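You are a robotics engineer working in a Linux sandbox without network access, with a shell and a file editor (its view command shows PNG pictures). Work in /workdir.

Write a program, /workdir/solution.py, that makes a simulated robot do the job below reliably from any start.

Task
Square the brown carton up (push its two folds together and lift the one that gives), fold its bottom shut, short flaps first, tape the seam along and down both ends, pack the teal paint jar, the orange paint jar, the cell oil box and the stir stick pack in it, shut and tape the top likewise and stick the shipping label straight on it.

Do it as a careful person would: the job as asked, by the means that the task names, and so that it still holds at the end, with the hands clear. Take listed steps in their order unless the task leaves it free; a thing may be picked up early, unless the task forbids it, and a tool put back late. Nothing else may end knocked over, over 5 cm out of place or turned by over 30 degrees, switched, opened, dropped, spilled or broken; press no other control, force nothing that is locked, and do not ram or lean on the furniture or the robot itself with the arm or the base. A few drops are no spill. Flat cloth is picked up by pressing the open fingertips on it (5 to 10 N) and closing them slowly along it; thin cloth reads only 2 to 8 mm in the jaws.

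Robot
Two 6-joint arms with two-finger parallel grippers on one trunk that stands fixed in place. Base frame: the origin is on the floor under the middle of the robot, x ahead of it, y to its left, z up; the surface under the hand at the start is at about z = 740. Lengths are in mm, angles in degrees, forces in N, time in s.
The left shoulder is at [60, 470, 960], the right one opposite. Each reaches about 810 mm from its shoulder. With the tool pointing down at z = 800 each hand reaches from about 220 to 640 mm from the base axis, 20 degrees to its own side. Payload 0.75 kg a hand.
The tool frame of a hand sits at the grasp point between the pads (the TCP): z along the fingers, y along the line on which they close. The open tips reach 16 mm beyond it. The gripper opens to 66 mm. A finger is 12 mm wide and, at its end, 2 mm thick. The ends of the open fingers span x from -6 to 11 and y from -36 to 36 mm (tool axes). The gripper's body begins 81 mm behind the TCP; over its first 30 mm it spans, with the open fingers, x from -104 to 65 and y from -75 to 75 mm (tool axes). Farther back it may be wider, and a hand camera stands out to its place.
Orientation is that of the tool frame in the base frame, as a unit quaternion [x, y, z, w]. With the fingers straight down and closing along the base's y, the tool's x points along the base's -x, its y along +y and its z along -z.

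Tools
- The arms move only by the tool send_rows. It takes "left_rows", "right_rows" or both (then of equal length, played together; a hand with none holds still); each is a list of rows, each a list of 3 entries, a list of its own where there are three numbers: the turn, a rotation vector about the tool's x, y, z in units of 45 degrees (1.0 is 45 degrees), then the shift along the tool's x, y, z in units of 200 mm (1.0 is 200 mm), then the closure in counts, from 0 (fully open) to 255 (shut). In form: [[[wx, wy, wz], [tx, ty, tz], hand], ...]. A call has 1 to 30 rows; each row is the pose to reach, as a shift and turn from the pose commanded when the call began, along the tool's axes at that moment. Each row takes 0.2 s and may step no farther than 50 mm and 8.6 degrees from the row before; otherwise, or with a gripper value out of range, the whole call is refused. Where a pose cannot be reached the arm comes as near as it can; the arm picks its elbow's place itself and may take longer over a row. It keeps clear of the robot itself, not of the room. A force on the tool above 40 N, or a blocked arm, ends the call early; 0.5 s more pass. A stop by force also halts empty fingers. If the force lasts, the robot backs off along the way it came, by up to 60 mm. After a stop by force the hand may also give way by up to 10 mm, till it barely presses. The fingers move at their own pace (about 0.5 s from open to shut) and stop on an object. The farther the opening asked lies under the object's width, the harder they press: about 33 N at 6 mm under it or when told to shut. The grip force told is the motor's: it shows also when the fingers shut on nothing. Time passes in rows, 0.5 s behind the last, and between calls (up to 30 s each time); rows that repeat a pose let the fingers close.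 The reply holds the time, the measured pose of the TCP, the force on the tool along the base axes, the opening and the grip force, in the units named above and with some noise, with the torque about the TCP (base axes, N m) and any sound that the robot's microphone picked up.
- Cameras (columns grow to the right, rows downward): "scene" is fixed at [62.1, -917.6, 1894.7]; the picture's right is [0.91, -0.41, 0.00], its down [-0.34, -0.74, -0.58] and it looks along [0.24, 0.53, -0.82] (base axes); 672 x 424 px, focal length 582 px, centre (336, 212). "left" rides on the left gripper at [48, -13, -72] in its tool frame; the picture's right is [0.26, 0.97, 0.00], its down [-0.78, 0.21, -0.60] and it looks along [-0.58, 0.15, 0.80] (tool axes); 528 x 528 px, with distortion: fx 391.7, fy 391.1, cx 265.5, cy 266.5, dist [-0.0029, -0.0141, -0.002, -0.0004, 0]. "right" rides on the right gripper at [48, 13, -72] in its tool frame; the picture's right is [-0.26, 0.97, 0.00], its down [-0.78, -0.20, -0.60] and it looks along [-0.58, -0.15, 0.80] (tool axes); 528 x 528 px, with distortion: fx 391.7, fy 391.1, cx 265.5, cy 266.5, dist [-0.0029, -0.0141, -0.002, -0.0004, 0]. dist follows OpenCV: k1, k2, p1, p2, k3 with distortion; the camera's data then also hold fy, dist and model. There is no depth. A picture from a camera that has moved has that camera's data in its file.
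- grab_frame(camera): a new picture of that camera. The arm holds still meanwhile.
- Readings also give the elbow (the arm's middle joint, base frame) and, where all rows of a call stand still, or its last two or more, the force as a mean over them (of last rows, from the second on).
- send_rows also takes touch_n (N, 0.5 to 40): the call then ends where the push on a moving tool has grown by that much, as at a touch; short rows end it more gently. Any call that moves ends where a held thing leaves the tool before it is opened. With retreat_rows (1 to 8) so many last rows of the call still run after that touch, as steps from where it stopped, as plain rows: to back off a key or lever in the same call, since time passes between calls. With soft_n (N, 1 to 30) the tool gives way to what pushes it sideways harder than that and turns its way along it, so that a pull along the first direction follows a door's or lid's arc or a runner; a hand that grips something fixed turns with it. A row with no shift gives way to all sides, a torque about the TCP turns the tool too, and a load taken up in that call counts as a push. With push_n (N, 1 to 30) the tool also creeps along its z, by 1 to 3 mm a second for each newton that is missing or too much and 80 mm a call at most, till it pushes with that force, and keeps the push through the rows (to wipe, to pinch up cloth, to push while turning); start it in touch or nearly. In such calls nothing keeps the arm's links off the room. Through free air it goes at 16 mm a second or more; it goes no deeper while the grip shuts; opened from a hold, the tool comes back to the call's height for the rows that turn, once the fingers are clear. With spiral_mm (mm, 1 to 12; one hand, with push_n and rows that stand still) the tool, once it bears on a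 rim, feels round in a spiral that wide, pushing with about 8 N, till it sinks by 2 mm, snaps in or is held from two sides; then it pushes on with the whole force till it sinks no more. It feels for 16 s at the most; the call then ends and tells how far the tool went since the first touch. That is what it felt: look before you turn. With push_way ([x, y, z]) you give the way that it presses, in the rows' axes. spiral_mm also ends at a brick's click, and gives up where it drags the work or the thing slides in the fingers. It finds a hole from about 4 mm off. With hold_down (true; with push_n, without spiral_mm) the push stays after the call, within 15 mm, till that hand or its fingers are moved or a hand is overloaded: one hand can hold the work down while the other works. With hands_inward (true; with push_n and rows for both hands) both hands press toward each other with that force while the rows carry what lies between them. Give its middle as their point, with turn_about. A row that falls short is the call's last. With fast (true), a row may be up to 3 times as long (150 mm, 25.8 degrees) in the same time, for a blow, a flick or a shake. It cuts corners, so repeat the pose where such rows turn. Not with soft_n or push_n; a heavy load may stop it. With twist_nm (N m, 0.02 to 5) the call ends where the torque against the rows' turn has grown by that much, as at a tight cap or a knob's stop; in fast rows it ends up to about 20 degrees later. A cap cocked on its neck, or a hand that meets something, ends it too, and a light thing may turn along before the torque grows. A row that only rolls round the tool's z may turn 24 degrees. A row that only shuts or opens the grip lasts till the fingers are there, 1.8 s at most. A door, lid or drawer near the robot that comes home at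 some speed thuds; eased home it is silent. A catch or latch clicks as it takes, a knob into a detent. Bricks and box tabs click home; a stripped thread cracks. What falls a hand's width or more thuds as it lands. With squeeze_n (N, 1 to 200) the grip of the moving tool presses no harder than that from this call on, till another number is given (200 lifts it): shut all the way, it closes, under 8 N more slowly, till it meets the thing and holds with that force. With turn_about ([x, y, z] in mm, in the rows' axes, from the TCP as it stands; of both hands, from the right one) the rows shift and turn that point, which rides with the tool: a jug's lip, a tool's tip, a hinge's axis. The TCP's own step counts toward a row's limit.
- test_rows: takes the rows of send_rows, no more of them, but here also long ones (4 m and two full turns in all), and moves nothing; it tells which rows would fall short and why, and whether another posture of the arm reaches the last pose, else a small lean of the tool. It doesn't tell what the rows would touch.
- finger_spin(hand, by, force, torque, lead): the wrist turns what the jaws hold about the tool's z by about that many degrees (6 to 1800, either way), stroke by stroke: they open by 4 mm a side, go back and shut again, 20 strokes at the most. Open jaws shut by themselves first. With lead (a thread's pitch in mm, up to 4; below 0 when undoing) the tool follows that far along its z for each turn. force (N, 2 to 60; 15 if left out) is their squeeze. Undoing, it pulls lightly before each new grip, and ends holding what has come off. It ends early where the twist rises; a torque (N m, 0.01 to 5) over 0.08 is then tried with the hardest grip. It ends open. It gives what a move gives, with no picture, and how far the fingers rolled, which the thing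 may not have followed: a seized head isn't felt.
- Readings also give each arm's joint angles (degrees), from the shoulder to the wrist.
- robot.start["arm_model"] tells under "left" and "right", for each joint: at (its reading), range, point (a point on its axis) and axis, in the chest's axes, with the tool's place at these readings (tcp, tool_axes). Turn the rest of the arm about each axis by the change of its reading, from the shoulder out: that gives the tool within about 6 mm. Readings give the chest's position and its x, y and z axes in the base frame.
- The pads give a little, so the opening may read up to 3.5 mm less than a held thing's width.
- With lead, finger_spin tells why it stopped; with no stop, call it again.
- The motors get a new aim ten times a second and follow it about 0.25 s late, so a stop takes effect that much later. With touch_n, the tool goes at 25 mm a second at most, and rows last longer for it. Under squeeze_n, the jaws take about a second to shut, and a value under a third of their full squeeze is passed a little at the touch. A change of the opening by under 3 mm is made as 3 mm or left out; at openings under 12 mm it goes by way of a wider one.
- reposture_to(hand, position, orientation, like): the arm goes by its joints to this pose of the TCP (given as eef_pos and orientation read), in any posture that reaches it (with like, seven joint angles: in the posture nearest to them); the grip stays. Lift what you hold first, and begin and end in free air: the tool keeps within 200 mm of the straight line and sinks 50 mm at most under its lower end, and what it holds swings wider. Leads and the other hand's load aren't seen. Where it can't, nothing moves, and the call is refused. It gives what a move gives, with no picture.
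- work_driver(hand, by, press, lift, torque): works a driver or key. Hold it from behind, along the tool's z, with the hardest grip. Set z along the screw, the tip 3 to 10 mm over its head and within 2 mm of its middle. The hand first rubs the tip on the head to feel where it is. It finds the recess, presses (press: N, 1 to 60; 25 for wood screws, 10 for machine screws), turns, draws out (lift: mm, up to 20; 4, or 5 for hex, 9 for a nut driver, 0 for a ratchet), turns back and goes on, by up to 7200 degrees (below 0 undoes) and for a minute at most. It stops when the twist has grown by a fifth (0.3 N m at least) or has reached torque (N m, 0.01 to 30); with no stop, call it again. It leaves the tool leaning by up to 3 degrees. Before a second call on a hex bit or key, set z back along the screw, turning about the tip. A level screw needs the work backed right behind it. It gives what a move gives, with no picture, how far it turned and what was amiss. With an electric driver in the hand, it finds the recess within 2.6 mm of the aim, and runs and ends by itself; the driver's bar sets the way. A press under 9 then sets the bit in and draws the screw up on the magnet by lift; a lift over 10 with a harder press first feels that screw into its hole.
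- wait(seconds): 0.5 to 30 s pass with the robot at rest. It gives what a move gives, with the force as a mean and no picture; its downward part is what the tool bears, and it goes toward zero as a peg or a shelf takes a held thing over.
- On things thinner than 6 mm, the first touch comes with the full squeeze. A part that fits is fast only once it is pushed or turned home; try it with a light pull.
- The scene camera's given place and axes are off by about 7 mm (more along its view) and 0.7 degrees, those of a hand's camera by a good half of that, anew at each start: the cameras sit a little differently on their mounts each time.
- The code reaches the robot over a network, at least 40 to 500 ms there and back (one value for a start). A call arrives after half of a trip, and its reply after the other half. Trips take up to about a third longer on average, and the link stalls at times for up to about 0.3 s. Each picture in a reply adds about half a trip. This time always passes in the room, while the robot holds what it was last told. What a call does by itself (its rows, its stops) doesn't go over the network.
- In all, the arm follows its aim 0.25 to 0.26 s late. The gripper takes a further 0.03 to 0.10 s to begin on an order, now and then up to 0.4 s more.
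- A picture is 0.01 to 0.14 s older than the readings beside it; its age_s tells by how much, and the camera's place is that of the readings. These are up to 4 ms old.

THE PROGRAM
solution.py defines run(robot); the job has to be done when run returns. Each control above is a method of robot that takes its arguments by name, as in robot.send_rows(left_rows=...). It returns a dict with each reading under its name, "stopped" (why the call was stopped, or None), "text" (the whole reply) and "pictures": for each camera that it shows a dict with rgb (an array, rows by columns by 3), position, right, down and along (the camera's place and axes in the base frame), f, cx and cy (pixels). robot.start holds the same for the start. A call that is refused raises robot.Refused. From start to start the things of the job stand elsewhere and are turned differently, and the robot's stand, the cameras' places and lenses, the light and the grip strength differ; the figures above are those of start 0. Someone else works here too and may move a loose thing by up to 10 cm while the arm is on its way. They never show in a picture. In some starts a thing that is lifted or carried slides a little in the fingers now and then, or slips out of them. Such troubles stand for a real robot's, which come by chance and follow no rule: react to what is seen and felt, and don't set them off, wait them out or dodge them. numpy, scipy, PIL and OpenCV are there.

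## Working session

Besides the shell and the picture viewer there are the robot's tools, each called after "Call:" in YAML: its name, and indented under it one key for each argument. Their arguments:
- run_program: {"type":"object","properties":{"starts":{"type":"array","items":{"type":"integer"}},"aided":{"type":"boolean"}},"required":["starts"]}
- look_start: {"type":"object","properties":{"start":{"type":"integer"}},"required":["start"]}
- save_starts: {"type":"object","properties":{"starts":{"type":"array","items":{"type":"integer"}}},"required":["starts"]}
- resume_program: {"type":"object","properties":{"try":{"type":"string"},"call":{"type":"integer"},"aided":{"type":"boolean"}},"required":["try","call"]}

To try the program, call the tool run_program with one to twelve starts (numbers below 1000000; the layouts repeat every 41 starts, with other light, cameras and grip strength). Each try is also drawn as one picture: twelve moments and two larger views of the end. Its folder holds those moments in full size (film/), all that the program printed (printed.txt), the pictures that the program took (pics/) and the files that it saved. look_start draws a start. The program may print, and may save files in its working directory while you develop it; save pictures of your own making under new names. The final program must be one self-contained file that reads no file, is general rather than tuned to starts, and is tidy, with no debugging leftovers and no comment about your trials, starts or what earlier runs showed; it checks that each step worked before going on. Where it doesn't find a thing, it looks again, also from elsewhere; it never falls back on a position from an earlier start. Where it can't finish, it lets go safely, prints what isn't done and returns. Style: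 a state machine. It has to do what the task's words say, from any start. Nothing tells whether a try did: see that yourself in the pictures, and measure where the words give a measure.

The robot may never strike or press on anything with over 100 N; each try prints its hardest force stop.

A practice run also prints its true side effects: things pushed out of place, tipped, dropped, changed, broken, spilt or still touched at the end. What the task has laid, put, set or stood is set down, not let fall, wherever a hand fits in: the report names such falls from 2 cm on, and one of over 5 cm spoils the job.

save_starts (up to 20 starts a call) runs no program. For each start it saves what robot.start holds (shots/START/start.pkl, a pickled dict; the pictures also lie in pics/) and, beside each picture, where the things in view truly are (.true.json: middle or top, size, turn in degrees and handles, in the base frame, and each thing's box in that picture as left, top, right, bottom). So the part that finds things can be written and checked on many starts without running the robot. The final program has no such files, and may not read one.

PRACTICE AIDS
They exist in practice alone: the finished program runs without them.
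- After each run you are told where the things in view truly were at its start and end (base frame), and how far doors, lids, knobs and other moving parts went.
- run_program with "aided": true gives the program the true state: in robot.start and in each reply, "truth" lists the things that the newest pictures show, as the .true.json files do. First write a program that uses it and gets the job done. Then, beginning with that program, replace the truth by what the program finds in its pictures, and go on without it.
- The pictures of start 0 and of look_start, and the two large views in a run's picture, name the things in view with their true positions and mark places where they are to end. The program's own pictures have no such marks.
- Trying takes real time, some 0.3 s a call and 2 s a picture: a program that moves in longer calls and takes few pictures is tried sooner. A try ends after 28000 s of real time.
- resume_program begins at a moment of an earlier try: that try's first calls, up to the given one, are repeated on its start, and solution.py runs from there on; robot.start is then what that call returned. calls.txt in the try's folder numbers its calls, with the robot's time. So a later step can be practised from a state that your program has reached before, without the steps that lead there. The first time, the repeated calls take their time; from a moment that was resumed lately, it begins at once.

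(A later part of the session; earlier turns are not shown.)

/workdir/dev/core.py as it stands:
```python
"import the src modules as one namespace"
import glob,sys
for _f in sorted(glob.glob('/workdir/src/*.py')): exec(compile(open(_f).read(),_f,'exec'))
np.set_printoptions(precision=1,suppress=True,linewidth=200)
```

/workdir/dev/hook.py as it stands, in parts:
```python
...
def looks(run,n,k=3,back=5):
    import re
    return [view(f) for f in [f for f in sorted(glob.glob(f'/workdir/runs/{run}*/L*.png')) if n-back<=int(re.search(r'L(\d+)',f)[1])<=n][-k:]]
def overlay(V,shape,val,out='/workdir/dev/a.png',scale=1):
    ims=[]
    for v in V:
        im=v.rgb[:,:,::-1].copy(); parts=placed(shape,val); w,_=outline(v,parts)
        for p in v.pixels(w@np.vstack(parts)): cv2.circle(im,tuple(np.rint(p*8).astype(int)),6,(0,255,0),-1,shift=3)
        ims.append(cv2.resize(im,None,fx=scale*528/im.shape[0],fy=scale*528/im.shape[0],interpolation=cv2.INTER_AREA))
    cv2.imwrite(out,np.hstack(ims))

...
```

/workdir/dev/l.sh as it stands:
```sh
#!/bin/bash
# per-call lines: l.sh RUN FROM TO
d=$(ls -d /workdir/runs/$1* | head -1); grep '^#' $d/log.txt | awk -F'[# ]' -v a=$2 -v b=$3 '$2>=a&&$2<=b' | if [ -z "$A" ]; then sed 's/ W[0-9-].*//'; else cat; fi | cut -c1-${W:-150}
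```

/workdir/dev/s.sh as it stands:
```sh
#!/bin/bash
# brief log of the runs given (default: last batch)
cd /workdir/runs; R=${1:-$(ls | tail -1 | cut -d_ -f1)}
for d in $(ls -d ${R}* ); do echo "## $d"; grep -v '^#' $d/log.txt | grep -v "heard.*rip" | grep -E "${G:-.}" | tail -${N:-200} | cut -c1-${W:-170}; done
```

Call:
run_program:
  starts: [82,83,86,89,92,95,102,106,112,115]
  aided: true

```text
start 82: the program ran to its end; ended at 394 s after 187 calls; force stops 0; side effects: order board was pushed out of place; picture: runs/119_start82/film.png
truly, at the start (base frame, mm): teal paint jar middle [441.0, 78.0, 769.0], turned -94.0 degrees; brown carton inside top [313.0, -268.0, 818.0], turned -83.0 degrees; orange paint jar middle [434.0, -21.0, 769.0], turned -94.0 degrees; cell oil box middle [343.0, 101.0, 766.0], turned -94.0 degrees; stir stick pack middle [335.0, -2.0, 761.0], turned -94.0 degrees; shipping label middle [558.0, -1.0, 815.0], turned -111.0 degrees; order board middle [382.0, 33.0, 744.0], turned -94.0 degrees; brown carton back wall middle [376.0, -412.0, 751.0], turned to 178.0 degrees (shut 90.0, open 0.0); brown carton left wall middle [354.0, -233.0, 748.0], turned to 2.0 degrees (shut 90.0, open 0.0); label feeder middle [583.0, -10.0, 777.0], turned -111.0 degrees; brown carton left bottom flap middle [269.0, -243.0, 748.0], turned to 0.0 degrees (shut 90.0, open 0.0); brown carton back bottom flap middle [288.0, -423.0, 751.0], turned to 0.0 degrees (shut 90.0, open 0.0); brown carton front bottom flap middle [269.0, -274.0, 742.0], turned to 0.0 degrees (shut 90.0, open 0.0); brown carton left top flap middle [438.0, -223.0, 748.0], turned to 0.0 degrees (shut 90.0, open 0.0); brown carton right wall middle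 [380.0, -442.0, 744.0], turned to 2.0 degrees (shut 90.0, open 0.0); brown carton back top flap middle [464.0, -401.0, 751.0], turned to 0.0 degrees (shut 90.0, open 0.0)
truly, at the end (base frame, mm): brown carton middle [339.0, -87.0, 742.0], turned -81.0 degrees; teal paint jar middle [447.0, 194.0, 769.0], turned -97.0 degrees; brown carton inside top [295.0, -95.0, 818.0], turned -81.0 degrees; orange paint jar middle [436.0, 94.0, 769.0], turned -96.0 degrees; cell oil box middle [348.0, 219.0, 766.0], turned -97.0 degrees; stir stick pack middle [338.0, 117.0, 761.0], turned -96.0 degrees; shipping label middle [558.0, -1.0, 815.0], turned -111.0 degrees; brown carton right wall middle [358.0, -203.0, 818.0], turned to 81.6 degrees (shut 90.0, open 0.0); brown carton right bottom flap middle [274.0, -217.0, 817.0], turned to -0.0 degrees (shut 90.0, open 0.0); brown carton right top flap middle [442.0, -189.0, 817.0], turned to -0.0 degrees (shut 90.0, open 0.0); red tape gun middle [464.0, -672.0, 777.0], turned -6.0 degrees; brown carton back wall middle [342.0, -109.0, 894.0], turned to 98.4 degrees (shut 90.0, open 0.0); brown carton back bottom flap middle [255.0, -123.0, 894.0], turned to 0.0 degrees (shut 90.0, open 0.0); brown carton back top flap middle [430.0, -94.0, 894.0], turned to 0.0 degrees (shut 90.0, open 0.0)
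truly, parts that move: brown carton back wall turns from 90 (shut) to 0 (open) degrees: 178 at the start, 45 to 178 on the way, 98.4 at the end; brown carton left wall turns from 90 (shut) to 0 (open) degrees: 2 at the start, 2 to 135 on the way, 81.6 at the end; brown carton left bottom flap turns from 90 (shut) to 0 (open) degrees: 0 at the start, 0 to 0 on the way, 0 at the end; brown carton back bottom flap turns from 90 (shut) to 0 (open) degrees: 0 at the start, 0 to 0 on the way, 0 at the end; brown carton front bottom flap turns from 90 (shut) to 0 (open) degrees: 0 at the start, 0 to 0.2 on the way, 0.2 at the end; brown carton left top flap turns from 90 (shut) to 0 (open) degrees: 0 at the start, 0 to 0 on the way, 0 at the end; brown carton right wall turns from 90 (shut) to 0 (open) degrees: 2 at the start, 2 to 135 on the way, 81.6 at the end; brown carton back top flap turns from 90 (shut) to 0 (open) degrees: 0 at the start, 0 to 0 on the way, 0 at the end

start 83: the program ran to its end; ended at 1690 s after 939 calls; force stops 0; side effects: none; picture: runs/119_start83/film.png
truly, at the start (base frame, mm): brown carton middle [378.0, -191.0, 742.0], turned -88.0 degrees; teal paint jar middle [322.0, 142.0, 769.0], turned 5.0 degrees; brown carton inside top [334.0, -193.0, 818.0], turned -88.0 degrees; orange paint jar middle [421.0, 152.0, 769.0], turned 5.0 degrees; cell oil box middle [316.0, 41.0, 766.0], turned 5.0 degrees; stir stick pack middle [419.0, 51.0, 761.0], turned 5.0 degrees; shipping label middle [580.0, 50.0, 815.0], turned -115.0 degrees; brown carton left wall middle [377.0, -161.0, 748.0], turned to 2.0 degrees (shut 90.0, open 0.0); brown carton left top flap middle [462.0, -159.0, 748.0], turned to 0.0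 degrees (shut 90.0, open 0.0); brown carton front top flap middle [467.0, -189.0, 742.0], turned to 0.0 degrees (shut 90.0, open 0.0); brown carton left bottom flap middle [293.0, -164.0, 748.0], turned to 0.0 degrees (shut 90.0, open 0.0); brown carton front bottom flap middle [290.0, -194.0, 742.0], turned to 0.0 degrees (shut 90.0, open 0.0); brown carton back wall middle [383.0, -341.0, 751.0], turned to 178.0 degrees (shut 90.0, open 0.0); brown carton back top flap middle [472.0, -338.0, 751.0], turned to 0.0 degrees (shut 90.0, open 0.0); brown carton back bottom flap middle [294.0, -344.0, 751.0], turned to 0.0 degrees (shut 90.0, open 0.0); order board middle [377.0, 92.0, 744.0], turned 5.0 degrees
truly, at the end (base frame, mm): brown carton middle [403.0, -94.0, 792.0], turned -39.0 degrees; shipping label middle [374.0, -131.0, 845.0], turned -131.0 degrees; brown carton back top flap middle [333.0, -186.0, 843.0], turned to 90.5 degrees (shut 90.0, open 0.0); red tape gun middle [481.0, -642.0, 777.0], turned -2.0 degrees; tape gun board middle [470.0, -657.0, 744.0], turned -96.0 degrees; brown carton front top flap middle [379.0, -124.0, 843.0], turned to 90.4 degrees (shut 90.0, open 0.0)
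truly, parts that move: brown carton left wall turns from 90 (shut) to 0 (open) degrees: 2 at the start, 2 to 135 on the way, 88.8 at the end; brown carton left top flap turns from 90 (shut) to 0 (open) degrees: 0 at the start, 0 to 165.9 on the way, 92.6 at the end; brown carton front top flap turns from 90 (shut) to 0 (open) degrees: 0 at the start, -1.9 to 90.5 on the way, 90.4 at the end; brown carton left bottom flap turns from 90 (shut) to 0 (open) degrees: 0 at the start, 0 to 156.6 on the way, 89.7 at the end; brown carton front bottom flap turns from 90 (shut) to 0 (open) degrees: 0 at the start, -2 to 90.4 on the way, 90 at the end; brown carton back wall turns from 90 (shut) to 0 (open) degrees: 178 at the start, 45 to 178 on the way, 91.2 at the end; brown carton back top flap turns from 90 (shut) to 0 (open) degrees: 0 at the start, -1.9 to 90.6 on the way, 90.5 at the end; brown carton back bottom flap turns from 90 (shut) to 0 (open) degrees: 0 at the start, -18 to 90.4 on the way, 90 at the end

start 86: the program ran to its end; ended at 402 s after 191 calls; force stops 0; side effects: order board was pushed out of place; picture: runs/119_start86/film.png
truly, at the start (base frame, mm): brown carton middle [414.0, -203.0, 742.0], turned -97.0 degrees; teal paint jar middle [340.0, 51.0, 769.0], turned 71.0 degrees; brown carton inside top [369.0, -197.0, 818.0], turned -97.0 degrees; orange paint jar middle [373.0, 145.0, 769.0], turned 71.0 degrees; cell oil box middle [429.0, 4.0, 766.0], turned 71.0 degrees; stir stick pack middle [463.0, 101.0, 761.0], turned 71.0 degrees; shipping label middle [606.0, 105.0, 815.0], turned -91.0 degrees; brown carton back wall middle [395.0, -351.0, 751.0], turned to 178.0 degrees (shut 90.0, open 0.0);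 brown carton left wall middle [417.0, -173.0, 748.0], turned to 2.0 degrees (shut 90.0, open 0.0); brown carton back top flap middle [483.0, -362.0, 751.0], turned to 0.0 degrees (shut 90.0, open 0.0); brown carton front top flap middle [502.0, -214.0, 742.0], turned to 0.0 degrees (shut 90.0, open 0.0); brown carton right wall middle [391.0, -382.0, 744.0], turned to 2.0 degrees (shut 90.0, open 0.0); brown carton left top flap middle [502.0, -183.0, 748.0], turned to 0.0 degrees (shut 90.0, open 0.0); brown carton back bottom flap middle [307.0, -340.0, 751.0], turned to 0.0 degrees (shut 90.0, open 0.0); brown carton front bottom flap middle [326.0, -192.0, 742.0], turned to 0.0 degrees (shut 90.0, open 0.0); brown carton left bottom flap middle [333.0, -162.0, 748.0], turned to 0.0 degrees (shut 90.0, open 0.0)
truly, at the end (base frame, mm): brown carton middle [405.0, -146.0, 742.0], turned -90.0 degrees; teal paint jar middle [340.0, 126.0, 769.0], turned 69.0 degrees; orange paint jar middle [371.0, 226.0, 769.0], turned 71.0 degrees; cell oil box middle [428.0, 76.0, 766.0], turned 69.0 degrees; stir stick pack middle [465.0, 172.0, 761.0], turned 69.0 degrees; shipping label middle [606.0, 105.0, 815.0], turned -91.0 degrees; brown carton right wall middle [404.0, -264.0, 818.0], turned to 81.5 degrees (shut 90.0, open 0.0); brown carton right bottom flap middle [319.0, -264.0, 817.0], turned to -0.0 degrees (shut 90.0, open 0.0); brown carton back wall middle [405.0, -168.0, 894.0], turned to 98.5 degrees (shut 90.0, open 0.0); brown carton back bottom flap middle [316.0, -168.0, 894.0], turned to 0.0 degrees (shut 90.0, open 0.0); red tape gun middle [483.0, -566.0, 777.0], turned 18.0 degrees; brown carton right top flap middle [489.0, -265.0, 817.0], turned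 to -0.0 degrees (shut 90.0, open 0.0); brown carton back top flap middle [494.0, -169.0, 894.0], turned to 0.0 degrees (shut 90.0, open 0.0); tape gun board middle [487.0, -574.0, 744.0], turned -74.0 degrees
truly, parts that move: brown carton back wall turns from 90 (shut) to 0 (open) degrees: 178 at the start, 45 to 178 on the way, 98.5 at the end; brown carton left wall turns from 90 (shut) to 0 (open) degrees: 2 at the start, 2 to 135 on the way, 81.5 at the end; brown carton back top flap turns from 90 (shut) to 0 (open) degrees: 0 at the start, 0 to 0 on the way, 0 at the end; brown carton front top flap turns from 90 (shut) to 0 (open) degrees: 0 at the start, 0 to 0 on the way, 0 at the end; brown carton right wall turns from 90 (shut) to 0 (open) degrees: 2 at the start, 2 to 135 on the way, 81.5 at the end; brown carton left top flap turns from 90 (shut) to 0 (open) degrees: 0 at the start, 0 to 0 on the way, -0 at the end; brown carton back bottom flap turns from 90 (shut) to 0 (open) degrees: 0 at the start, 0 to 0 on the way, 0 at the end; brown carton front bottom flap turns from 90 (shut) to 0 (open) degrees: 0 at the start, 0 to 0.1 on the way, 0.1 at the end

start 89: the program ran to its end; ended at 1197 s after 660 calls; force stops 3, the hardest at 41 N; side effects: none; picture: runs/119_start89/film.png
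truly, at the start (base frame, mm): brown carton middle [393.0, -88.0, 742.0], turned -87.0 degrees; teal paint jar middle [440.0, 258.0, 769.0], turned -91.0 degrees; brown carton inside top [349.0, -90.0, 818.0], turned -87.0 degrees; orange paint jar middle [438.0, 158.0, 769.0], turned -91.0 degrees; cell oil box middle [341.0, 275.0, 766.0], turned -91.0 degrees; stir stick pack middle [339.0, 172.0, 761.0], turned -91.0 degrees; shipping label middle [576.0, 122.0, 815.0], turned -91.0 degrees; brown carton left bottom flap middle [307.0, -62.0, 748.0], turned to 0.0 degrees (shut 90.0, open 0.0); order board middle [384.0, 209.0, 744.0], turned -91.0 degrees; brown carton left wall middle [392.0, -58.0, 748.0], turned to 2.0 degrees (shut 90.0, open 0.0); brown carton front bottom flap middle [305.0, -92.0, 742.0], turned to 0.0 degrees (shut 90.0, open 0.0); brown carton left top flap middle [477.0, -53.0, 748.0], turned to 0.0 degrees (shut 90.0, open 0.0); brown carton front top flap middle [482.0, -83.0, 742.0], turned to 0.0 degrees (shut 90.0, open 0.0); rumpled yellow t-shirt middle [607.0, 283.0, 776.0], its own corners (two of the hem, then the upper outer ends) [[607.0, 363.0, 742.0], [618.0, 290.0, 742.0], [515.0, 236.0, 741.0], [690.0, 338.0, 741.0]], the middle of its top edge [594.0, 201.0, 745.0], 19% lying open; brown carton back bottom flap middle [312.0, -242.0, 751.0], turned to 0.0 degrees (shut 90.0, open 0.0); brown carton back wall middle [401.0, -238.0, 751.0], turned to 178.0 degrees (shut 90.0, open 0.0)
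truly, at the end (base frame, mm): brown carton middle [419.0, -246.0, 792.0], turned -76.0 degrees; teal paint jar middle [387.0, -237.0, 767.0], turned -80.0 degrees; orange paint jar middle [311.0, -262.0, 767.0], turned 100.0 degrees; cell oil box middle [302.0, -206.0, 767.0], turned 105.0 degrees; stir stick pack middle [322.0, -21.0, 753.0], turned 9.0 degrees; shipping label middle [576.0, 122.0, 815.0], turned -91.0 degrees; brown carton right top flap middle [366.0, -351.0, 872.0], turned to 30.4 degrees (shut 90.0, open 0.0); brown carton back top flap middle [271.0, -286.0, 881.0], turned to 1.1 degrees (shut 90.0, open 0.0); brown carton front top flap middle [419.0, -246.0, 881.0], turned to -0.1 degrees (shut 90.0, open 0.0); brown carton right wall middle [371.0, -370.0, 792.0], turned to 89.2 degrees (shut 90.0, open 0.0); red tape gun middle [452.0, -581.0, 777.0], turned -11.0 degrees; brown carton back wall middle [270.0, -286.0, 792.0], turned to 90.8 degrees (shut 90.0, open 0.0); brown carton left top flap middle [318.0, -163.0, 877.0], turned to -0.0 degrees (shut 90.0, open 0.0); tape gun board middle [452.0, -590.0, 744.0], turned -104.0 degrees
truly, parts that move: brown carton left bottom flap turns from 90 (shut) to 0 (open) degrees: 0 at the start, 0 to 158.3 on the way, 89.8 at the end; brown carton left wall turns from 90 (shut) to 0 (open) degrees: 2 at the start, 2 to 135 on the way, 89.2 at the end; brown carton front bottom flap turns from 90 (shut) to 0 (open) degrees: 0 at the start, -3.5 to 90.5 on the way, 90.2 at the end; brown carton left top flap turns from 90 (shut) to 0 (open) degrees: 0 at the start, 0 to 0 on the way, -0 at the end; brown carton front top flap turns from 90 (shut) to 0 (open) degrees: 0 at the start, -1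 to 3.5 on the way, -0.1 at the end; brown carton back bottom flap turns from 90 (shut) to 0 (open) degrees: 0 at the start, -21.5 to 90.5 on the way, 90.2 at the end; brown carton back wall turns from 90 (shut) to 0 (open) degrees: 178 at the start, 45 to 178 on the way, 90.8 at the end; brown carton right bottom flap turns from 90 (shut) to 0 (open) degrees: -0 at the start, -0 to 167.6 on the way, 89.9 at the end

start 92: the program ran to its end; ended at 348 s after 160 calls; force stops 0; side effects: none; picture: runs/119_start92/film.png
truly, at the start (base frame, mm): brown carton middle [395.0, -99.0, 742.0], turned -103.0 degrees; teal paint jar middle [437.0, 214.0, 769.0], turned -93.0 degrees; brown carton inside top [351.0, -89.0, 818.0], turned -103.0 degrees; orange paint jar middle [432.0, 114.0, 769.0], turned -93.0 degrees; cell oil box middle [338.0, 233.0, 766.0], turned -93.0 degrees; stir stick pack middle [333.0, 131.0, 761.0], turned -93.0 degrees; shipping label middle [546.0, 94.0, 815.0], turned -105.0 degrees; brown carton left bottom flap middle [318.0, -51.0, 748.0], turned to 0.0 degrees (shut 90.0, open 0.0); order board middle [380.0, 166.0, 744.0], turned -93.0 degrees; brown carton front bottom flap middle [308.0, -80.0, 742.0], turned to 0.0 degrees (shut 90.0, open 0.0); brown carton left wall middle [401.0, -70.0, 748.0], turned to 2.0 degrees (shut 90.0, open 0.0); brown carton back bottom flap middle [275.0, -226.0, 751.0], turned to 0.0 degrees (shut 90.0, open 0.0); brown carton right bottom flap middle [273.0, -256.0, 744.0], turned to -0.0 degrees (shut 90.0, open 0.0); brown carton back wall middle [362.0, -245.0, 751.0], turned to 178.0 degrees (shut 90.0, open 0.0); brown carton left top flap middle [484.0,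 -88.0, 748.0], turned to 0.0 degrees (shut 90.0, open 0.0); brown carton right wall middle [355.0, -275.0, 744.0], turned to 2.0 degrees (shut 90.0, open 0.0)
truly, at the end (base frame, mm): brown carton middle [351.0, -133.0, 742.0], turned -92.0 degrees; teal paint jar middle [437.0, 214.0, 769.0], turned -93.0 degrees; orange paint jar middle [432.0, 114.0, 769.0], turned -93.0 degrees; cell oil box middle [338.0, 233.0, 766.0], turned -93.0 degrees; stir stick pack middle [333.0, 131.0, 761.0], turned -93.0 degrees; shipping label middle [546.0, 94.0, 815.0], turned -105.0 degrees; red tape gun middle [426.0, -503.0, 777.0], turned 11.0 degrees; brown carton right wall middle [346.0, -257.0, 816.0], turned to 76.6 degrees (shut 90.0, open 0.0); brown carton right top flap middle [431.0, -260.0, 816.0], turned to -0.1 degrees (shut 90.0, open 0.0); brown carton back wall middle [350.0, -167.0, 891.0], turned to 103.4 degrees (shut 90.0, open 0.0); brown carton back top flap middle [439.0, -171.0, 891.0], turned to 0.5 degrees (shut 90.0, open 0.0); tape gun board middle [429.0, -511.0, 744.0], turned -81.0 degrees; brown carton right bottom flap middle [261.0, -253.0, 816.0], turned to -0.1 degrees (shut 90.0, open 0.0); brown carton back bottom flap middle [261.0, -164.0, 891.0], turned to 0.5 degrees (shut 90.0, open 0.0)
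truly, parts that move: brown carton left bottom flap turns from 90 (shut) to 0 (open) degrees: 0 at the start, 0 to 0.1 on the way, 0.1 at the end; brown carton front bottom flap turns from 90 (shut) to 0 (open) degrees: 0 at the start, 0 to 0.2 on the way, 0.2 at the end; brown carton left wall turns from 90 (shut) to 0 (open) degrees: 2 at the start, 2 to 135 on the way, 76.6 at the end; brown carton back bottom flap turns from 90 (shut) to 0 (open) degrees: 0 at the start, 0 to 0.5 on the way, 0.5 at the end; brown carton right bottom flap turns from 90 (shut) to 0 (open) degrees: -0 at the start, -0.1 to -0 on the way, -0.1 at the end; brown carton back wall turns from 90 (shut) to 0 (open) degrees: 178 at the start, 45 to 178 on the way, 103.4 at the end; brown carton left top flap turns from 90 (shut) to 0 (open) degrees: 0 at the start, 0 to 0 on the way, 0 at the end; brown carton right wall turns from 90 (shut) to 0 (open) degrees: 2 at the start, 2 to 135 on the way, 76.6 at the end

start 95: the program ran to its end; ended at 205 s after 93 calls; force stops 0; side effects: none; picture: runs/119_start95/film.png
truly, at the start (base frame, mm): brown carton middle [475.0, -192.0, 742.0], turned -119.0 degrees; teal paint jar middle [349.0, 12.0, 769.0], turned 95.0 degrees; brown carton inside top [436.0, -171.0, 818.0], turned -119.0 degrees; orange paint jar middle [341.0, 112.0, 769.0], turned 95.0 degrees; cell oil box middle [450.0, 5.0, 766.0], turned 95.0 degrees; stir stick pack middle [441.0, 108.0, 761.0], turned 95.0 degrees; shipping label middle [603.0, 102.0, 815.0], turned -110.0 degrees; brown carton back wall middle [403.0, -324.0, 751.0], turned to 178.0 degrees (shut 90.0, open 0.0); brown carton back top flap middle [481.0, -366.0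, 751.0], turned to 0.0 degrees (shut 90.0, open 0.0); brown carton back bottom flap middle [325.0, -281.0, 751.0], turned to 0.0 degrees (shut 90.0, open 0.0); brown carton left wall middle [489.0, -166.0, 748.0], turned to 2.0 degrees (shut 90.0, open 0.0); brown carton front top flap middle [553.0, -235.0, 742.0], turned to 0.0 degrees (shut 90.0, open 0.0); brown carton front bottom flap middle [397.0, -150.0, 742.0], turned to 0.0 degrees (shut 90.0, open 0.0); brown carton left top flap middle [564.0, -206.0, 748.0], turned to 0.0 degrees (shut 90.0, open 0.0); brown carton left bottom flap middle [415.0, -125.0, 748.0], turned to 0.0 degrees (shut 90.0, open 0.0); order board middle [400.0, 66.0, 744.0], turned 95.0 degrees
truly, at the end (base frame, mm): brown carton middle [475.0, -192.0, 742.0], turned -119.0 degrees; teal paint jar middle [349.0, 12.0, 769.0], turned 95.0 degrees; orange paint jar middle [341.0, 112.0, 769.0], turned 95.0 degrees; cell oil box middle [450.0, 5.0, 766.0], turned 95.0 degrees; stir stick pack middle [441.0, 108.0, 761.0], turned 95.0 degrees; shipping label middle [603.0, 102.0, 815.0], turned -110.0 degrees; red tape gun middle [472.0, -568.0, 777.0], turned 0.0 degrees; brown carton back top flap middle [481.0, -366.0, 751.0], turned to 0.0 degrees (shut 90.0, open 0.0); tape gun board middle [473.0, -577.0, 744.0], turned -92.0 degrees
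truly, parts that move: brown carton back wall turns from 90 (shut) to 0 (open) degrees: 178 at the start, 178 to 178 on the way, 178 at the end; brown carton back top flap turns from 90 (shut) to 0 (open) degrees: 0 at the start, 0 to 0 on the way, 0 at the end; brown carton back bottom flap turns from 90 (shut) to 0 (open) degrees: 0 at the start, 0 to 0 on the way, 0 at the end; brown carton left wall turns from 90 (shut) to 0 (open) degrees: 2 at the start, 2 to 2 on the way, 2 at the end; brown carton front top flap turns from 90 (shut) to 0 (open) degrees: 0 at the start, 0 to 0 on the way, 0 at the end; brown carton front bottom flap turns from 90 (shut) to 0 (open) degrees: 0 at the start, 0 to 0 on the way, 0 at the end; brown carton left top flap turns from 90 (shut) to 0 (open) degrees: 0 at the start, 0 to 0 on the way, 0 at the end; brown carton left bottom flap turns from 90 (shut) to 0 (open) degrees: 0 at the start, 0 to 0 on the way, 0 at the end

start 102: the program ran to its end; ended at 1194 s after 551 calls; force stops 0; side effects: order board was pushed out of place; picture: runs/119_start102/film.png
truly, at the start (base frame, mm): brown carton middle [410.0, -280.0, 742.0], turned -92.0 degrees; teal paint jar middle [440.0, 47.0, 769.0], turned -70.0 degrees; brown carton inside top [366.0, -278.0, 818.0], turned -92.0 degrees; orange paint jar middle [474.0, -47.0, 769.0], turned -70.0 degrees; cell oil box middle [341.0, 27.0, 766.0], turned -70.0 degrees; stir stick pack middle [375.0, -70.0, 761.0], turned -70.0 degrees; shipping label middle [614.0, -68.0, 815.0], turned -59.0 degrees; order board middle [405.0, -19.0, 744.0], turned -70.0 degrees; brown carton back wall middle [405.0, -430.0, 751.0], turned to 178.0 degrees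 (shut 90.0, open 0.0); brown carton back bottom flap middle [316.0, -427.0, 751.0], turned to 0.0 degrees (shut 90.0, open 0.0); brown carton back top flap middle [494.0, -433.0, 751.0], turned to 0.0 degrees (shut 90.0, open 0.0); brown carton front bottom flap middle [322.0, -277.0, 742.0], turned to 0.0 degrees (shut 90.0, open 0.0); brown carton left wall middle [412.0, -250.0, 748.0], turned to 2.0 degrees (shut 90.0, open 0.0); brown carton left bottom flap middle [327.0, -247.0, 748.0], turned to 0.0 degrees (shut 90.0, open 0.0); brown carton front top flap middle [499.0, -283.0, 742.0], turned to 0.0 degrees (shut 90.0, open 0.0); brown carton left top flap middle [496.0, -253.0, 748.0], turned to 0.0 degrees (shut 90.0, open 0.0)
truly, at the end (base frame, mm): brown carton middle [361.0, -165.0, 866.0], turned -35.0 degrees; teal paint jar middle [460.0, 232.0, 769.0], turned -82.0 degrees; brown carton inside top [405.0, -102.0, 911.0], turned -35.0 degrees; orange paint jar middle [474.0, 119.0, 769.0], turned -75.0 degrees; cell oil box middle [348.0, 204.0, 766.0], turned -75.0 degrees; stir stick pack middle [374.0, 105.0, 761.0], turned -75.0 degrees; shipping label middle [614.0, -68.0, 815.0], turned -59.0 degrees; brown carton front bottom flap middle [383.0, -134.0, 917.0], turned to 90.2 degrees (shut 90.0, open 0.0); red tape gun middle [515.0, -669.0, 777.0], turned -16.0 degrees
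truly, parts that move: brown carton back wall turns from 90 (shut) to 0 (open) degrees: 178 at the start, 45 to 178 on the way, 91.3 at the end; brown carton back bottom flap turns from 90 (shut) to 0 (open) degrees: 0 at the start, -18.2 to 90.5 on the way, 90.4 at the end; brown carton back top flap turns from 90 (shut) to 0 (open) degrees: 0 at the start, 0 to 4.2 on the way, 2 at the end; brown carton front bottom flap turns from 90 (shut) to 0 (open) degrees: 0 at the start, -2.1 to 90.4 on the way, 90.2 at the end; brown carton left wall turns from 90 (shut) to 0 (open) degrees: 2 at the start, 2 to 135 on the way, 88.7 at the end; brown carton left bottom flap turns from 90 (shut) to 0 (open) degrees: 0 at the start, 0 to 158 on the way, 91.5 at the end; brown carton front top flap turns from 90 (shut) to 0 (open) degrees: 0 at the start, -0.6 to 8.7 on the way, 0.9 at the end; brown carton left top flap turns from 90 (shut) to 0 (open) degrees: 0 at the start, 0 to 0 on the way, 0 at the end

start 106: the program ran to its end; ended at 1932 s after 1018 calls; force stops 0; side effects: none; picture: runs/119_start106/film.png
truly, at the start (base frame, mm): teal paint jar middle [311.0, 23.0, 769.0], turned 81.0 degrees; brown carton inside top [341.0, -335.0, 818.0], turned -54.0 degrees; orange paint jar middle [327.0, 121.0, 769.0], turned 81.0 degrees; cell oil box middle [407.0, -8.0, 766.0], turned 81.0 degrees; stir stick pack middle [424.0, 94.0, 761.0], turned 81.0 degrees; shipping label middle [552.0, -142.0, 815.0], turned -98.0 degrees; order board middle [373.0, 63.0, 744.0], turned 81.0 degrees; brown carton back wall middle [465.0, -429.0, 751.0], turned to 178.0 degrees (shut 90.0, open 0.0); brown carton back bottom flap middle [394.0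, -482.0, 751.0], turned to 0.0 degrees (shut 90.0, open 0.0); brown carton left wall middle [359.0, -284.0, 748.0], turned to 2.0 degrees (shut 90.0, open 0.0); brown carton front bottom flap middle [305.0, -361.0, 742.0], turned to 0.0 degrees (shut 90.0, open 0.0); brown carton left bottom flap middle [291.0, -334.0, 748.0], turned to 0.0 degrees (shut 90.0, open 0.0); brown carton right bottom flap middle [415.0, -504.0, 744.0], turned to -0.0 degrees (shut 90.0, open 0.0); brown carton back top flap middle [537.0, -377.0, 751.0], turned to 0.0 degrees (shut 90.0, open 0.0); brown carton front top flap middle [449.0, -256.0, 742.0], turned to 0.0 degrees (shut 90.0, open 0.0); brown carton left top flap middle [428.0, -234.0, 748.0], turned to 0.0 degrees (shut 90.0, open 0.0)
truly, at the end (base frame, mm): brown carton middle [417.0, -266.0, 792.0], turned -40.0 degrees; shipping label middle [394.0, -302.0, 845.0], turned 48.0 degrees; brown carton back top flap middle [343.0, -355.0, 843.0], turned to 90.7 degrees (shut 90.0, open 0.0); brown carton right top flap middle [420.0, -370.0, 835.0], turned to 96.9 degrees (shut 90.0, open 0.0); brown carton front top flap middle [393.0, -295.0, 843.0], turned to 90.7 degrees (shut 90.0, open 0.0); brown carton back wall middle [318.0, -384.0, 792.0], turned to 90.3 degrees (shut 90.0, open 0.0); brown carton left top flap middle [315.0, -280.0, 835.0], turned to 96.1 degrees (shut 90.0, open 0.0); brown carton right wall middle [449.0, -394.0, 792.0], turned to 89.7 degrees (shut 90.0, open 0.0); brown carton left wall middle [286.0, -256.0, 792.0], turned to 89.7 degrees (shut 90.0, open 0.0)
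truly, parts that move: brown carton back wall turns from 90 (shut) to 0 (open) degrees: 178 at the start, 45 to 178 on the way, 90.3 at the end; brown carton back bottom flap turns from 90 (shut) to 0 (open) degrees: 0 at the start, -15.8 to 90.6 on the way, 90 at the end; brown carton left wall turns from 90 (shut) to 0 (open) degrees: 2 at the start, 2 to 135 on the way, 89.7 at the end; brown carton front bottom flap turns from 90 (shut) to 0 (open) degrees: 0 at the start, -2.1 to 90.6 on the way, 90 at the end; brown carton left bottom flap turns from 90 (shut) to 0 (open) degrees: 0 at the start, 0 to 159.4 on the way, 89.7 at the end; brown carton right bottom flap turns from 90 (shut) to 0 (open) degrees: -0 at the start, -0 to 165.5 on the way, 89.7 at the end; brown carton back top flap turns from 90 (shut) to 0 (open) degrees: 0 at the start, -1 to 91.3 on the way, 90.7 at the end; brown carton front top flap turns from 90 (shut) to 0 (open) degrees: 0 at the start, -2.6 to 91.2 on the way, 90.7 at the end

start 112: the program ran to its end; ended at 1149 s after 605 calls; force stops 0; side effects: order board was pushed out of place; picture: runs/119_start112/film.png
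truly, at the start (base frame, mm): brown carton middle [552.0, -200.0, 742.0], turned -103.0 degrees; teal paint jar middle [508.0, 110.0, 769.0], turned -93.0 degrees; brown carton inside top [509.0, -190.0, 818.0], turned -103.0 degrees; orange paint jar middle [502.0, 10.0, 769.0], turned -93.0 degrees; cell oil box middle [409.0, 131.0, 766.0], turned -93.0 degrees; stir stick pack middle [403.0, 28.0, 761.0], turned -93.0 degrees; shipping label middle [614.0, 79.0, 815.0], turned -79.0 degrees; order board middle [450.0, 63.0, 744.0], turned -93.0 degrees; brown carton left bottom flap middle [476.0, -151.0, 748.0], turned to 0.0 degrees (shut 90.0, open 0.0); brown carton front bottom flap middle [466.0, -180.0, 742.0], turned to 0.0 degrees (shut 90.0, open 0.0); brown carton back bottom flap middle [433.0, -326.0, 751.0], turned to 0.0 degrees (shut 90.0, open 0.0); brown carton left wall middle [559.0, -170.0, 748.0], turned to 2.0 degrees (shut 90.0, open 0.0); label feeder middle [639.0, 84.0, 777.0], turned -79.0 degrees; brown carton back wall middle [519.0, -346.0, 751.0], turned to 178.0 degrees (shut 90.0, open 0.0); brown carton left top flap middle [642.0, -189.0, 748.0], turned to 0.0 degrees (shut 90.0, open 0.0); brown carton front top flap middle [639.0, -219.0, 742.0], turned to 0.0 degrees (shut 90.0, open 0.0)
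truly, at the end (base frame, mm): brown carton middle [378.0, -179.0, 866.0], turned -36.0 degrees; teal paint jar middle [515.0, 198.0, 769.0], turned -95.0 degrees; brown carton inside top [423.0, -117.0, 911.0], turned -36.0 degrees; orange paint jar middle [506.0, 97.0, 769.0], turned -94.0 degrees; cell oil box middle [408.0, 224.0, 766.0], turned -93.0 degrees; stir stick pack middle [407.0, 116.0, 761.0], turned -94.0 degrees; shipping label middle [614.0, 79.0, 815.0], turned -79.0 degrees; brown carton front bottom flap middle [400.0, -148.0, 917.0], turned to 90.4 degrees (shut 90.0, open 0.0); brown carton right bottom flap middle [479.0, -157.0, 911.0], turned to 93.7 degrees (shut 90.0, open 0.0); red tape gun middle [558.0, -575.0, 777.0], turned -21.0 degrees; tape gun board middle [548.0, -571.0, 744.0], turned -112.0 degrees; brown carton back bottom flap middle [446.0, -86.0, 917.0], turned to 90.5 degrees (shut 90.0, open 0.0); brown carton left bottom flap middle [367.0, -77.0, 912.0], turned to 92.1 degrees (shut 90.0, open 0.0)
truly, parts that move: brown carton left bottom flap turns from 90 (shut) to 0 (open) degrees: 0 at the start, 0 to 154.4 on the way, 92.1 at the end; brown carton front bottom flap turns from 90 (shut) to 0 (open) degrees: 0 at the start, -2.8 to 90.5 on the way, 90.4 at the end; brown carton back bottom flap turns from 90 (shut) to 0 (open) degrees: 0 at the start, -14.9 to 90.6 on the way, 90.5 at the end; brown carton left wall turns from 90 (shut) to 0 (open) degrees: 2 at the start, 2 to 135 on the way, 89.6 at the end; brown carton back wall turns from 90 (shut) to 0 (open) degrees: 178 at the start, 45 to 178 on the way, 90.4 at the end; brown carton left top flap turns from 90 (shut) to 0 (open) degrees: 0 at the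 start, 0 to 0.1 on the way, 0.1 at the end; brown carton front top flap turns from 90 (shut) to 0 (open) degrees: 0 at the start, -1 to 3.5 on the way, 0.2 at the end; brown carton right bottom flap turns from 90 (shut) to 0 (open) degrees: -0 at the start, -0 to 167.3 on the way, 93.7 at the end

start 115: the program ran to its end; ended at 2017 s after 1096 calls; force stops 1, the hardest at 40 N; side effects: order board was pushed out of place; picture: runs/119_start115/film.png
truly, at the start (base frame, mm): brown carton middle [436.0, -271.0, 742.0], turned 1.0 degrees; teal paint jar middle [302.0, 136.0, 769.0], turned 14.0 degrees; brown carton inside top [437.0, -316.0, 818.0], turned 1.0 degrees; orange paint jar middle [399.0, 160.0, 769.0], turned 14.0 degrees; cell oil box middle [312.0, 35.0, 766.0], turned 14.0 degrees; stir stick pack middle [412.0, 60.0, 761.0], turned 14.0 degrees; shipping label middle [578.0, -34.0, 815.0], turned -101.0 degrees; brown carton left wall middle [406.0, -271.0, 748.0], turned to 2.0 degrees (shut 90.0, open 0.0); order board middle [364.0, 95.0, 744.0], turned 14.0 degrees; brown carton left bottom flap middle [407.0, -356.0, 748.0], turned to 0.0 degrees (shut 90.0, open 0.0); brown carton left top flap middle [405.0, -186.0, 748.0], turned to 0.0 degrees (shut 90.0, open 0.0); brown carton front bottom flap middle [437.0, -360.0, 742.0], turned to 0.0 degrees (shut 90.0, open 0.0); brown carton front top flap middle [435.0, -182.0, 742.0], turned to 0.0 degrees (shut 90.0, open 0.0); brown carton back wall middle [586.0, -269.0, 751.0], turned to 178.0 degrees (shut 90.0, open 0.0); brown carton back bottom flap middle [587.0, -358.0, 751.0], turned to 0.0 degrees (shut 90.0, open 0.0); brown carton back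 top flap middle [585.0, -181.0, 751.0], turned to 0.0 degrees (shut 90.0, open 0.0)
truly, at the end (base frame, mm): brown carton middle [407.0, -24.0, 792.0], turned -24.0 degrees; cell oil box middle [357.0, -119.0, 806.0], turned -24.0 degrees; stir stick pack middle [426.0, -97.0, 760.0], turned 66.0 degrees; shipping label middle [578.0, -34.0, 815.0], turned -101.0 degrees; brown carton back top flap middle [363.0, -131.0, 843.0], turned to 90.6 degrees (shut 90.0, open 0.0); brown carton right top flap middle [441.0, -123.0, 835.0], turned to 96.1 degrees (shut 90.0, open 0.0); brown carton front top flap middle [392.0, -59.0, 843.0], turned to 90.5 degrees (shut 90.0, open 0.0); brown carton left top flap middle [315.0, -67.0, 837.0], turned to 93.7 degrees (shut 90.0, open 0.0); brown carton back wall middle [348.0, -166.0, 792.0], turned to 90.9 degrees (shut 90.0, open 0.0); brown carton right wall middle [476.0, -138.0, 792.0], turned to 89.1 degrees (shut 90.0, open 0.0); red tape gun middle [505.0, -284.0, 789.0], turned -169.0 degrees; brown carton left wall middle [280.0, -53.0, 792.0], turned to 89.1 degrees (shut 90.0, open 0.0); brown carton right bottom flap middle [441.0, -123.0, 745.0], turned to 89.7 degrees (shut 90.0, open 0.0); label feeder middle [604.0, -39.0, 777.0], turned -101.0 degrees
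truly, parts that move: brown carton left wall turns from 90 (shut) to 0 (open) degrees: 2 at the start, 2 to 135 on the way, 89.1 at the end; brown carton left bottom flap turns from 90 (shut) to 0 (open) degrees: 0 at the start, 0 to 160.5 on the way, 89.7 at the end; brown carton left top flap turns from 90 (shut) to 0 (open) degrees: 0 at the start, -1.3 to 168.9 on the way, 93.7 at the end; brown carton front bottom flap turns from 90 (shut) to 0 (open) degrees: 0 at the start, -3.7 to 90.5 on the way, 90 at the end; brown carton front top flap turns from 90 (shut) to 0 (open) degrees: 0 at the start, -1.7 to 90.9 on the way, 90.5 at the end; brown carton back wall turns from 90 (shut) to 0 (open) degrees: 178 at the start, 45 to 178 on the way, 90.9 at the end; brown carton back bottom flap turns from 90 (shut) to 0 (open) degrees: 0 at the start, -16.3 to 90.5 on the way, 90 at the end; brown carton back top flap turns from 90 (shut) to 0 (open) degrees: 0 at the start, -1.5 to 90.6 on the way, 90.6 at the end
```

```bash
cd /workdir; G='TROUBLE|STOPPED|FAILED|SHORT|thud|END' W=190 dev/s.sh 119
```

```text
## 119_start102
! TROUBLE 160 stand up: the opened carton seems to have moved ['70:120', '65:113']
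! TROUBLE 365 tape bottom: the tape does not reach down both ends ['74:144', '00:24']
    STOPPED 432 stopped in row 7 (right hand): the arm was blocked; the commanded pose is now the measured one
! TROUBLE 434 tape bottom: stopped in row 7 (right hand): the arm was blocked; the commanded pose is now the measured one ['74:134', '74:117', '74:66', '20:80']
! TROUBLE 546 tape bottom: the tape does not reach down both ends ['74:144', '00:24']
END 551
## 119_start106
! TROUBLE 187 stand up: the opened carton seems to have moved ['70:120', '65:113']
! TROUBLE 792 tape top: the tape does not reach down both ends ['74:144', '00:24']
! TROUBLE 827 tape top: the tape gun is not held ['74:133', '74:48', '65:10', '00:24']
END 1018
## 119_start112
! TROUBLE 161 square up: the fold did not give ['70:66', '00:24']
! TROUBLE 422 tape bottom: the tape does not reach down both ends ['74:144', '00:24']
! TROUBLE 505 tape bottom: the tape does not reach down both ends ['74:144', '00:24']
! TROUBLE 600 tape bottom: the tape does not reach down both ends ['74:144', '00:24']
END 605
## 119_start115
! TROUBLE 202 stand up: the carton is not held ['70:124', '65:10', '00:24']
! TROUBLE 401 tape bottom: the tape does not reach down both ends ['74:144', '00:24']
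    STOPPED 692 stopped in row 8 (right hand): the force on the tool passed its limit at 40 N (the readings are from
! TROUBLE 694 pack stir sticks: stopped in row 8 (right hand): the force on the tool passed its limit at 40 N (the readings are from after the stop); the commanded pose is now the measured o
! TROUBLE 938 tape top: the tape does not reach down both ends ['74:144', '00:24']
! TROUBLE 1020 tape top: the tape does not reach down both ends ['74:144', '00:24']
    STOPPED 1085 stopped in row 4 (right hand): the arm was blocked; the commanded pose is now the measured one
! TROUBLE 1087 tape top: stopped in row 4 (right hand): the arm was blocked; the commanded pose is now the measured one ['74:134', '74:117', '74:66', '20:80']
    STOPPED 1091 stopped in row 14 (right hand): the held thing left the tool; the commanded pose is now the measured
END 1096
## 119_start82
! TROUBLE 159 stand up: the opened carton seems to have moved ['70:120', '65:113']
! TROUBLE 170 stand up: the carton is not held ['70:124', '65:10', '00:24']
! TROUBLE 182 stand up: the carton is not held ['70:124', '65:10', '00:24']
END 187
## 119_start83
    STOPPED 475 stopped in row 6 (left hand): the held thing left the tool; the commanded pose is now the measured o
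! TROUBLE 477 pack cell oil: stopped in row 6 (left hand): the held thing left the tool; the commanded pose is now the measured one ['76:180', '76:141', '76:103', '20:106']
! TROUBLE 766 tape top: the tape does not reach down both ends ['74:144', '00:24']
END 939
## 119_start86
! TROUBLE 162 stand up: the carton is not held ['70:124', '65:10', '00:24']
! TROUBLE 174 stand up: the carton is not held ['70:124', '65:10', '00:24']
! TROUBLE 186 stand up: the carton is not held ['70:124', '65:10', '00:24']
END 191
## 119_start89
    STOPPED 534 stopped in row 8 (right hand): the force on the tool passed its limit at 41 N (the readings are from
! TROUBLE 536 pack stir sticks: stopped in row 8 (right hand): the force on the tool passed its limit at 41 N (the readings are from after the stop); the commanded pose is now the measured o
    STOPPED 587 stopped in row 8 (right hand): the force on the tool passed its limit at 40 N (the readings are from
! TROUBLE 589 pack stir sticks: stopped in row 8 (right hand): the force on the tool passed its limit at 40 N (the readings are from after the stop); the commanded pose is now the measured o
    STOPPED 645 stopped in row 4 (right hand): the force on the tool passed its limit at 40 N (the readings are from
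! TROUBLE 647 pack stir sticks: stopped in row 4 (right hand): the force on the tool passed its limit at 40 N (the readings are from after the stop); the commanded pose is now the measured o
END 660
## 119_start92
! TROUBLE 143 stand up: the carton is not held ['70:124', '65:10', '00:24']
! TROUBLE 150 stand up: out of the right arm's reach ['70:119', '65:34', '25:50']
! TROUBLE 156 stand up: out of the right arm's reach ['70:119', '65:34', '25:50']
END 160
## 119_start95
! TROUBLE 91 survey: the stir stick pack is not to be seen ['65:153', '65:149', '00:24']
FAILED 93 KeyError('flat carton') [('exp.py', 5)]
```

```bash
cd /workdir && A=1 dev/l.sh 119_start86 148 163 | cut -c1-150; for s in 82 86 92 102 106 115 83 89 112; do echo $s; G='opened' dev/s.sh 119_start$s | tail -n +2 | head -7| tr '\n' ';' | tr -s ' '; echo; done; for s in 83 89 112 102 106; do awk '/== stand up/{f=1} /== fold bottom s/{f=0} f&&/^#.* r .* g[0-9] /{printf "%s ",$0~/g/?$(NF-1):""}' runs/119_start$s/log.txt; echo; done
```

```text
#148 l [392 -33 842] e[0 -1 -1] F[0 -2 -5] g0 r [383 -356 937] e[-1 -1 0] F[2 1 -6] g0 W76
#149 l [253 42 1095] e[0 0 -1] F[6 -10 5] g66 W76
#151 r [230 -267 1134] e[0 0 -1] F[1 2 -5] g66 W76
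#154 r [224 -275 1134] e[0 0 -1] F[4 6 3] g66 W76
#157 l [375 469 1114] e[1 -1 0] F[6 -1 5] g66 W76
#158 r [417 -343 1030] e[-1 1 -3] F[-2 0 2] g66 W76
#161 r [418 -295 890] e[-1 -1 0] F[1 0 3] g66 W76
#162 r [420 -294 916] e[0 0 1] F[2 0 -6] g0 W77
#163 l [375 469 1114] e[1 -1 0] F[6 0 6] g66 W77
82
 loc #152 opened q71 [359 -227 -82 77] d[1 -8 0 1] ; loc #155 opened q0,0,45,0 [412 -198 8 75] d[54 20 90 -1] ; con #159 opened q40;! TROUBLE 159 stand up: the opened carton seems to have moved ['70:120', '65:113']; loc #165 opened q43,26,61,0 [406 -155 7 75] d[48 64 89 -1] ; con #168 opened q49 [407 -154 8 76] d[49 65 90 -1] ; loc #177 opened q45,57,57,0 [399 -106 8 74] d[42 105 90 -8] ;
86
 loc #153 opened q59,49,59,45 [402 -232 -91 78] d[-2 82 -2 1] ; loc #156 opened q0,0,54,0 [460 -212 -1 76] d[56 102 88 0] ; con #160 opened q45 [463 -217 -1 78] d[59 97 88 1] ; loc #169 opened q50,50,0,50 [460 -206 -1 76] d[56 108 88 -2] ; con #172 opened q46 [463 -210 -1 77] d[59 103 88 0] ; loc #181 opened q48,48,0,0 [459 -199 -1 75] d[55 115 88 -5] ; con #184 opened q49 [463 -201 -1 77] d[59 113 88 -3] ;
92
 loc #134 opened q61 [353 -213 -93 75] d[-9 -8 -1 0] ; loc #137 opened q0,35,49,0 [410 -196 -3 77] d[49 8 89 1] ; con #141 opened q46 [412 -200 -3 77] d[50 4 89 1] ; loc #150 opened q59,59,55,60 [263 -149 177 103] d[-99 56 -91 26] ; loc #156 opened q60 [262 -148 177 103] d[-99 56 -91 27] ;
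102
 loc #153 opened q65 [384 -232 -75 75] d[-2 -3 -1 2] ; loc #156 opened q61 [377 -209 -75 65] d[-9 20 -1 -8] ; con #160 opened q58;! TROUBLE 160 stand up: the opened carton seems to have moved ['70:120', '65:113']; loc #166 opened q67 [384 -233 -75 75] d[-3 -4 -1 2] ; con #169 opened q61 [384 -233 -75 74] d[-2 -4 -1 1] ;
106
 loc #180 opened q80 [358 -234 -90 76] d[1 -2 1 1] ; loc #183 opened q77 [358 -220 -91 70] d[2 12 0 -4] ; con #187 opened q74;! TROUBLE 187 stand up: the opened carton seems to have moved ['70:120', '65:113']; loc #193 opened q75 [359 -218 -91 70] d[2 14 0 -5] ; con #196 opened q72 [359 -218 -91 70] d[2 14 0 -5] ;
115
 loc #193 opened q70 [348 -231 -86 76] d[-2 -3 0 1] ; loc #196 opened q0,0,34,52 [404 -212 4 76] d[54 16 90 2] ; con #200 opened q51 [402 -208 4 75] d[52 20 90 1] ; loc #209 opened q53,67,38,53 [351 -216 -85 72] d[1 12 1 -4] ; con #212 opened q76 [349 -227 -87 75] d[-1 1 -1 -1] ;
83
 loc #140 opened q69 [373 -281 -90 78] d[-2 -2 -1 1] ; loc #143 opened q65 [373 -282 -90 79] d[-2 -3 -1 1] ; con #147 opened q84 [375 -283 -90 78] d[0 -4 -1 0] ;
89
 loc #120 opened q63 [395 -172 -86 81] d[-1 -12 1 1] ; loc #123 opened q0,60,60,51 [395 -159 -86 77] d[-1 0 1 -4] ; con #127 opened q75 [395 -162 -88 77] d[-1 -3 -1 -3] ;
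112
 loc #222 opened q66 [409 -232 -88 77] d[-4 -3 -1 1] ; loc #225 opened q61 [409 -223 -88 73] d[-4 6 -1 -2] ; con #229 opened q64 [408 -232 -88 74] d[-5 -3 -1 -1] ;
B:0,0,0,-18 B:0,0,0,-6 B:0,0,0,-8 B:0,0,0,-3 
W72 W73 W74 W74 
B:0,0,0,-14 B:0,0,0,-5 B:0,0,0,-6 B:0,0,0,-3 
B:0,0,0,-18 B:0,0,0,-6 B:0,0,0,-7 B:0,0,0,-2 
B:0,0,1,-15 B:0,0,1,-6 B:0,0,1,-7 B:0,0,1,0 
```

```bash
cd /workdir && cat > dev/t.py <<'E'
from hook import *
V=looks('119_start86',156,5,8)
print([v.file[-10:] for v in V])
overlay([V[0],V[1],V[3],V[4]],LYING,(404,-314,-89,76),scale=.8)
E
cd dev && python3 t.py
```

```text
['/L150_left', 'L152_right', 'L153_scene', 'L155_right', 'L156_scene']
```

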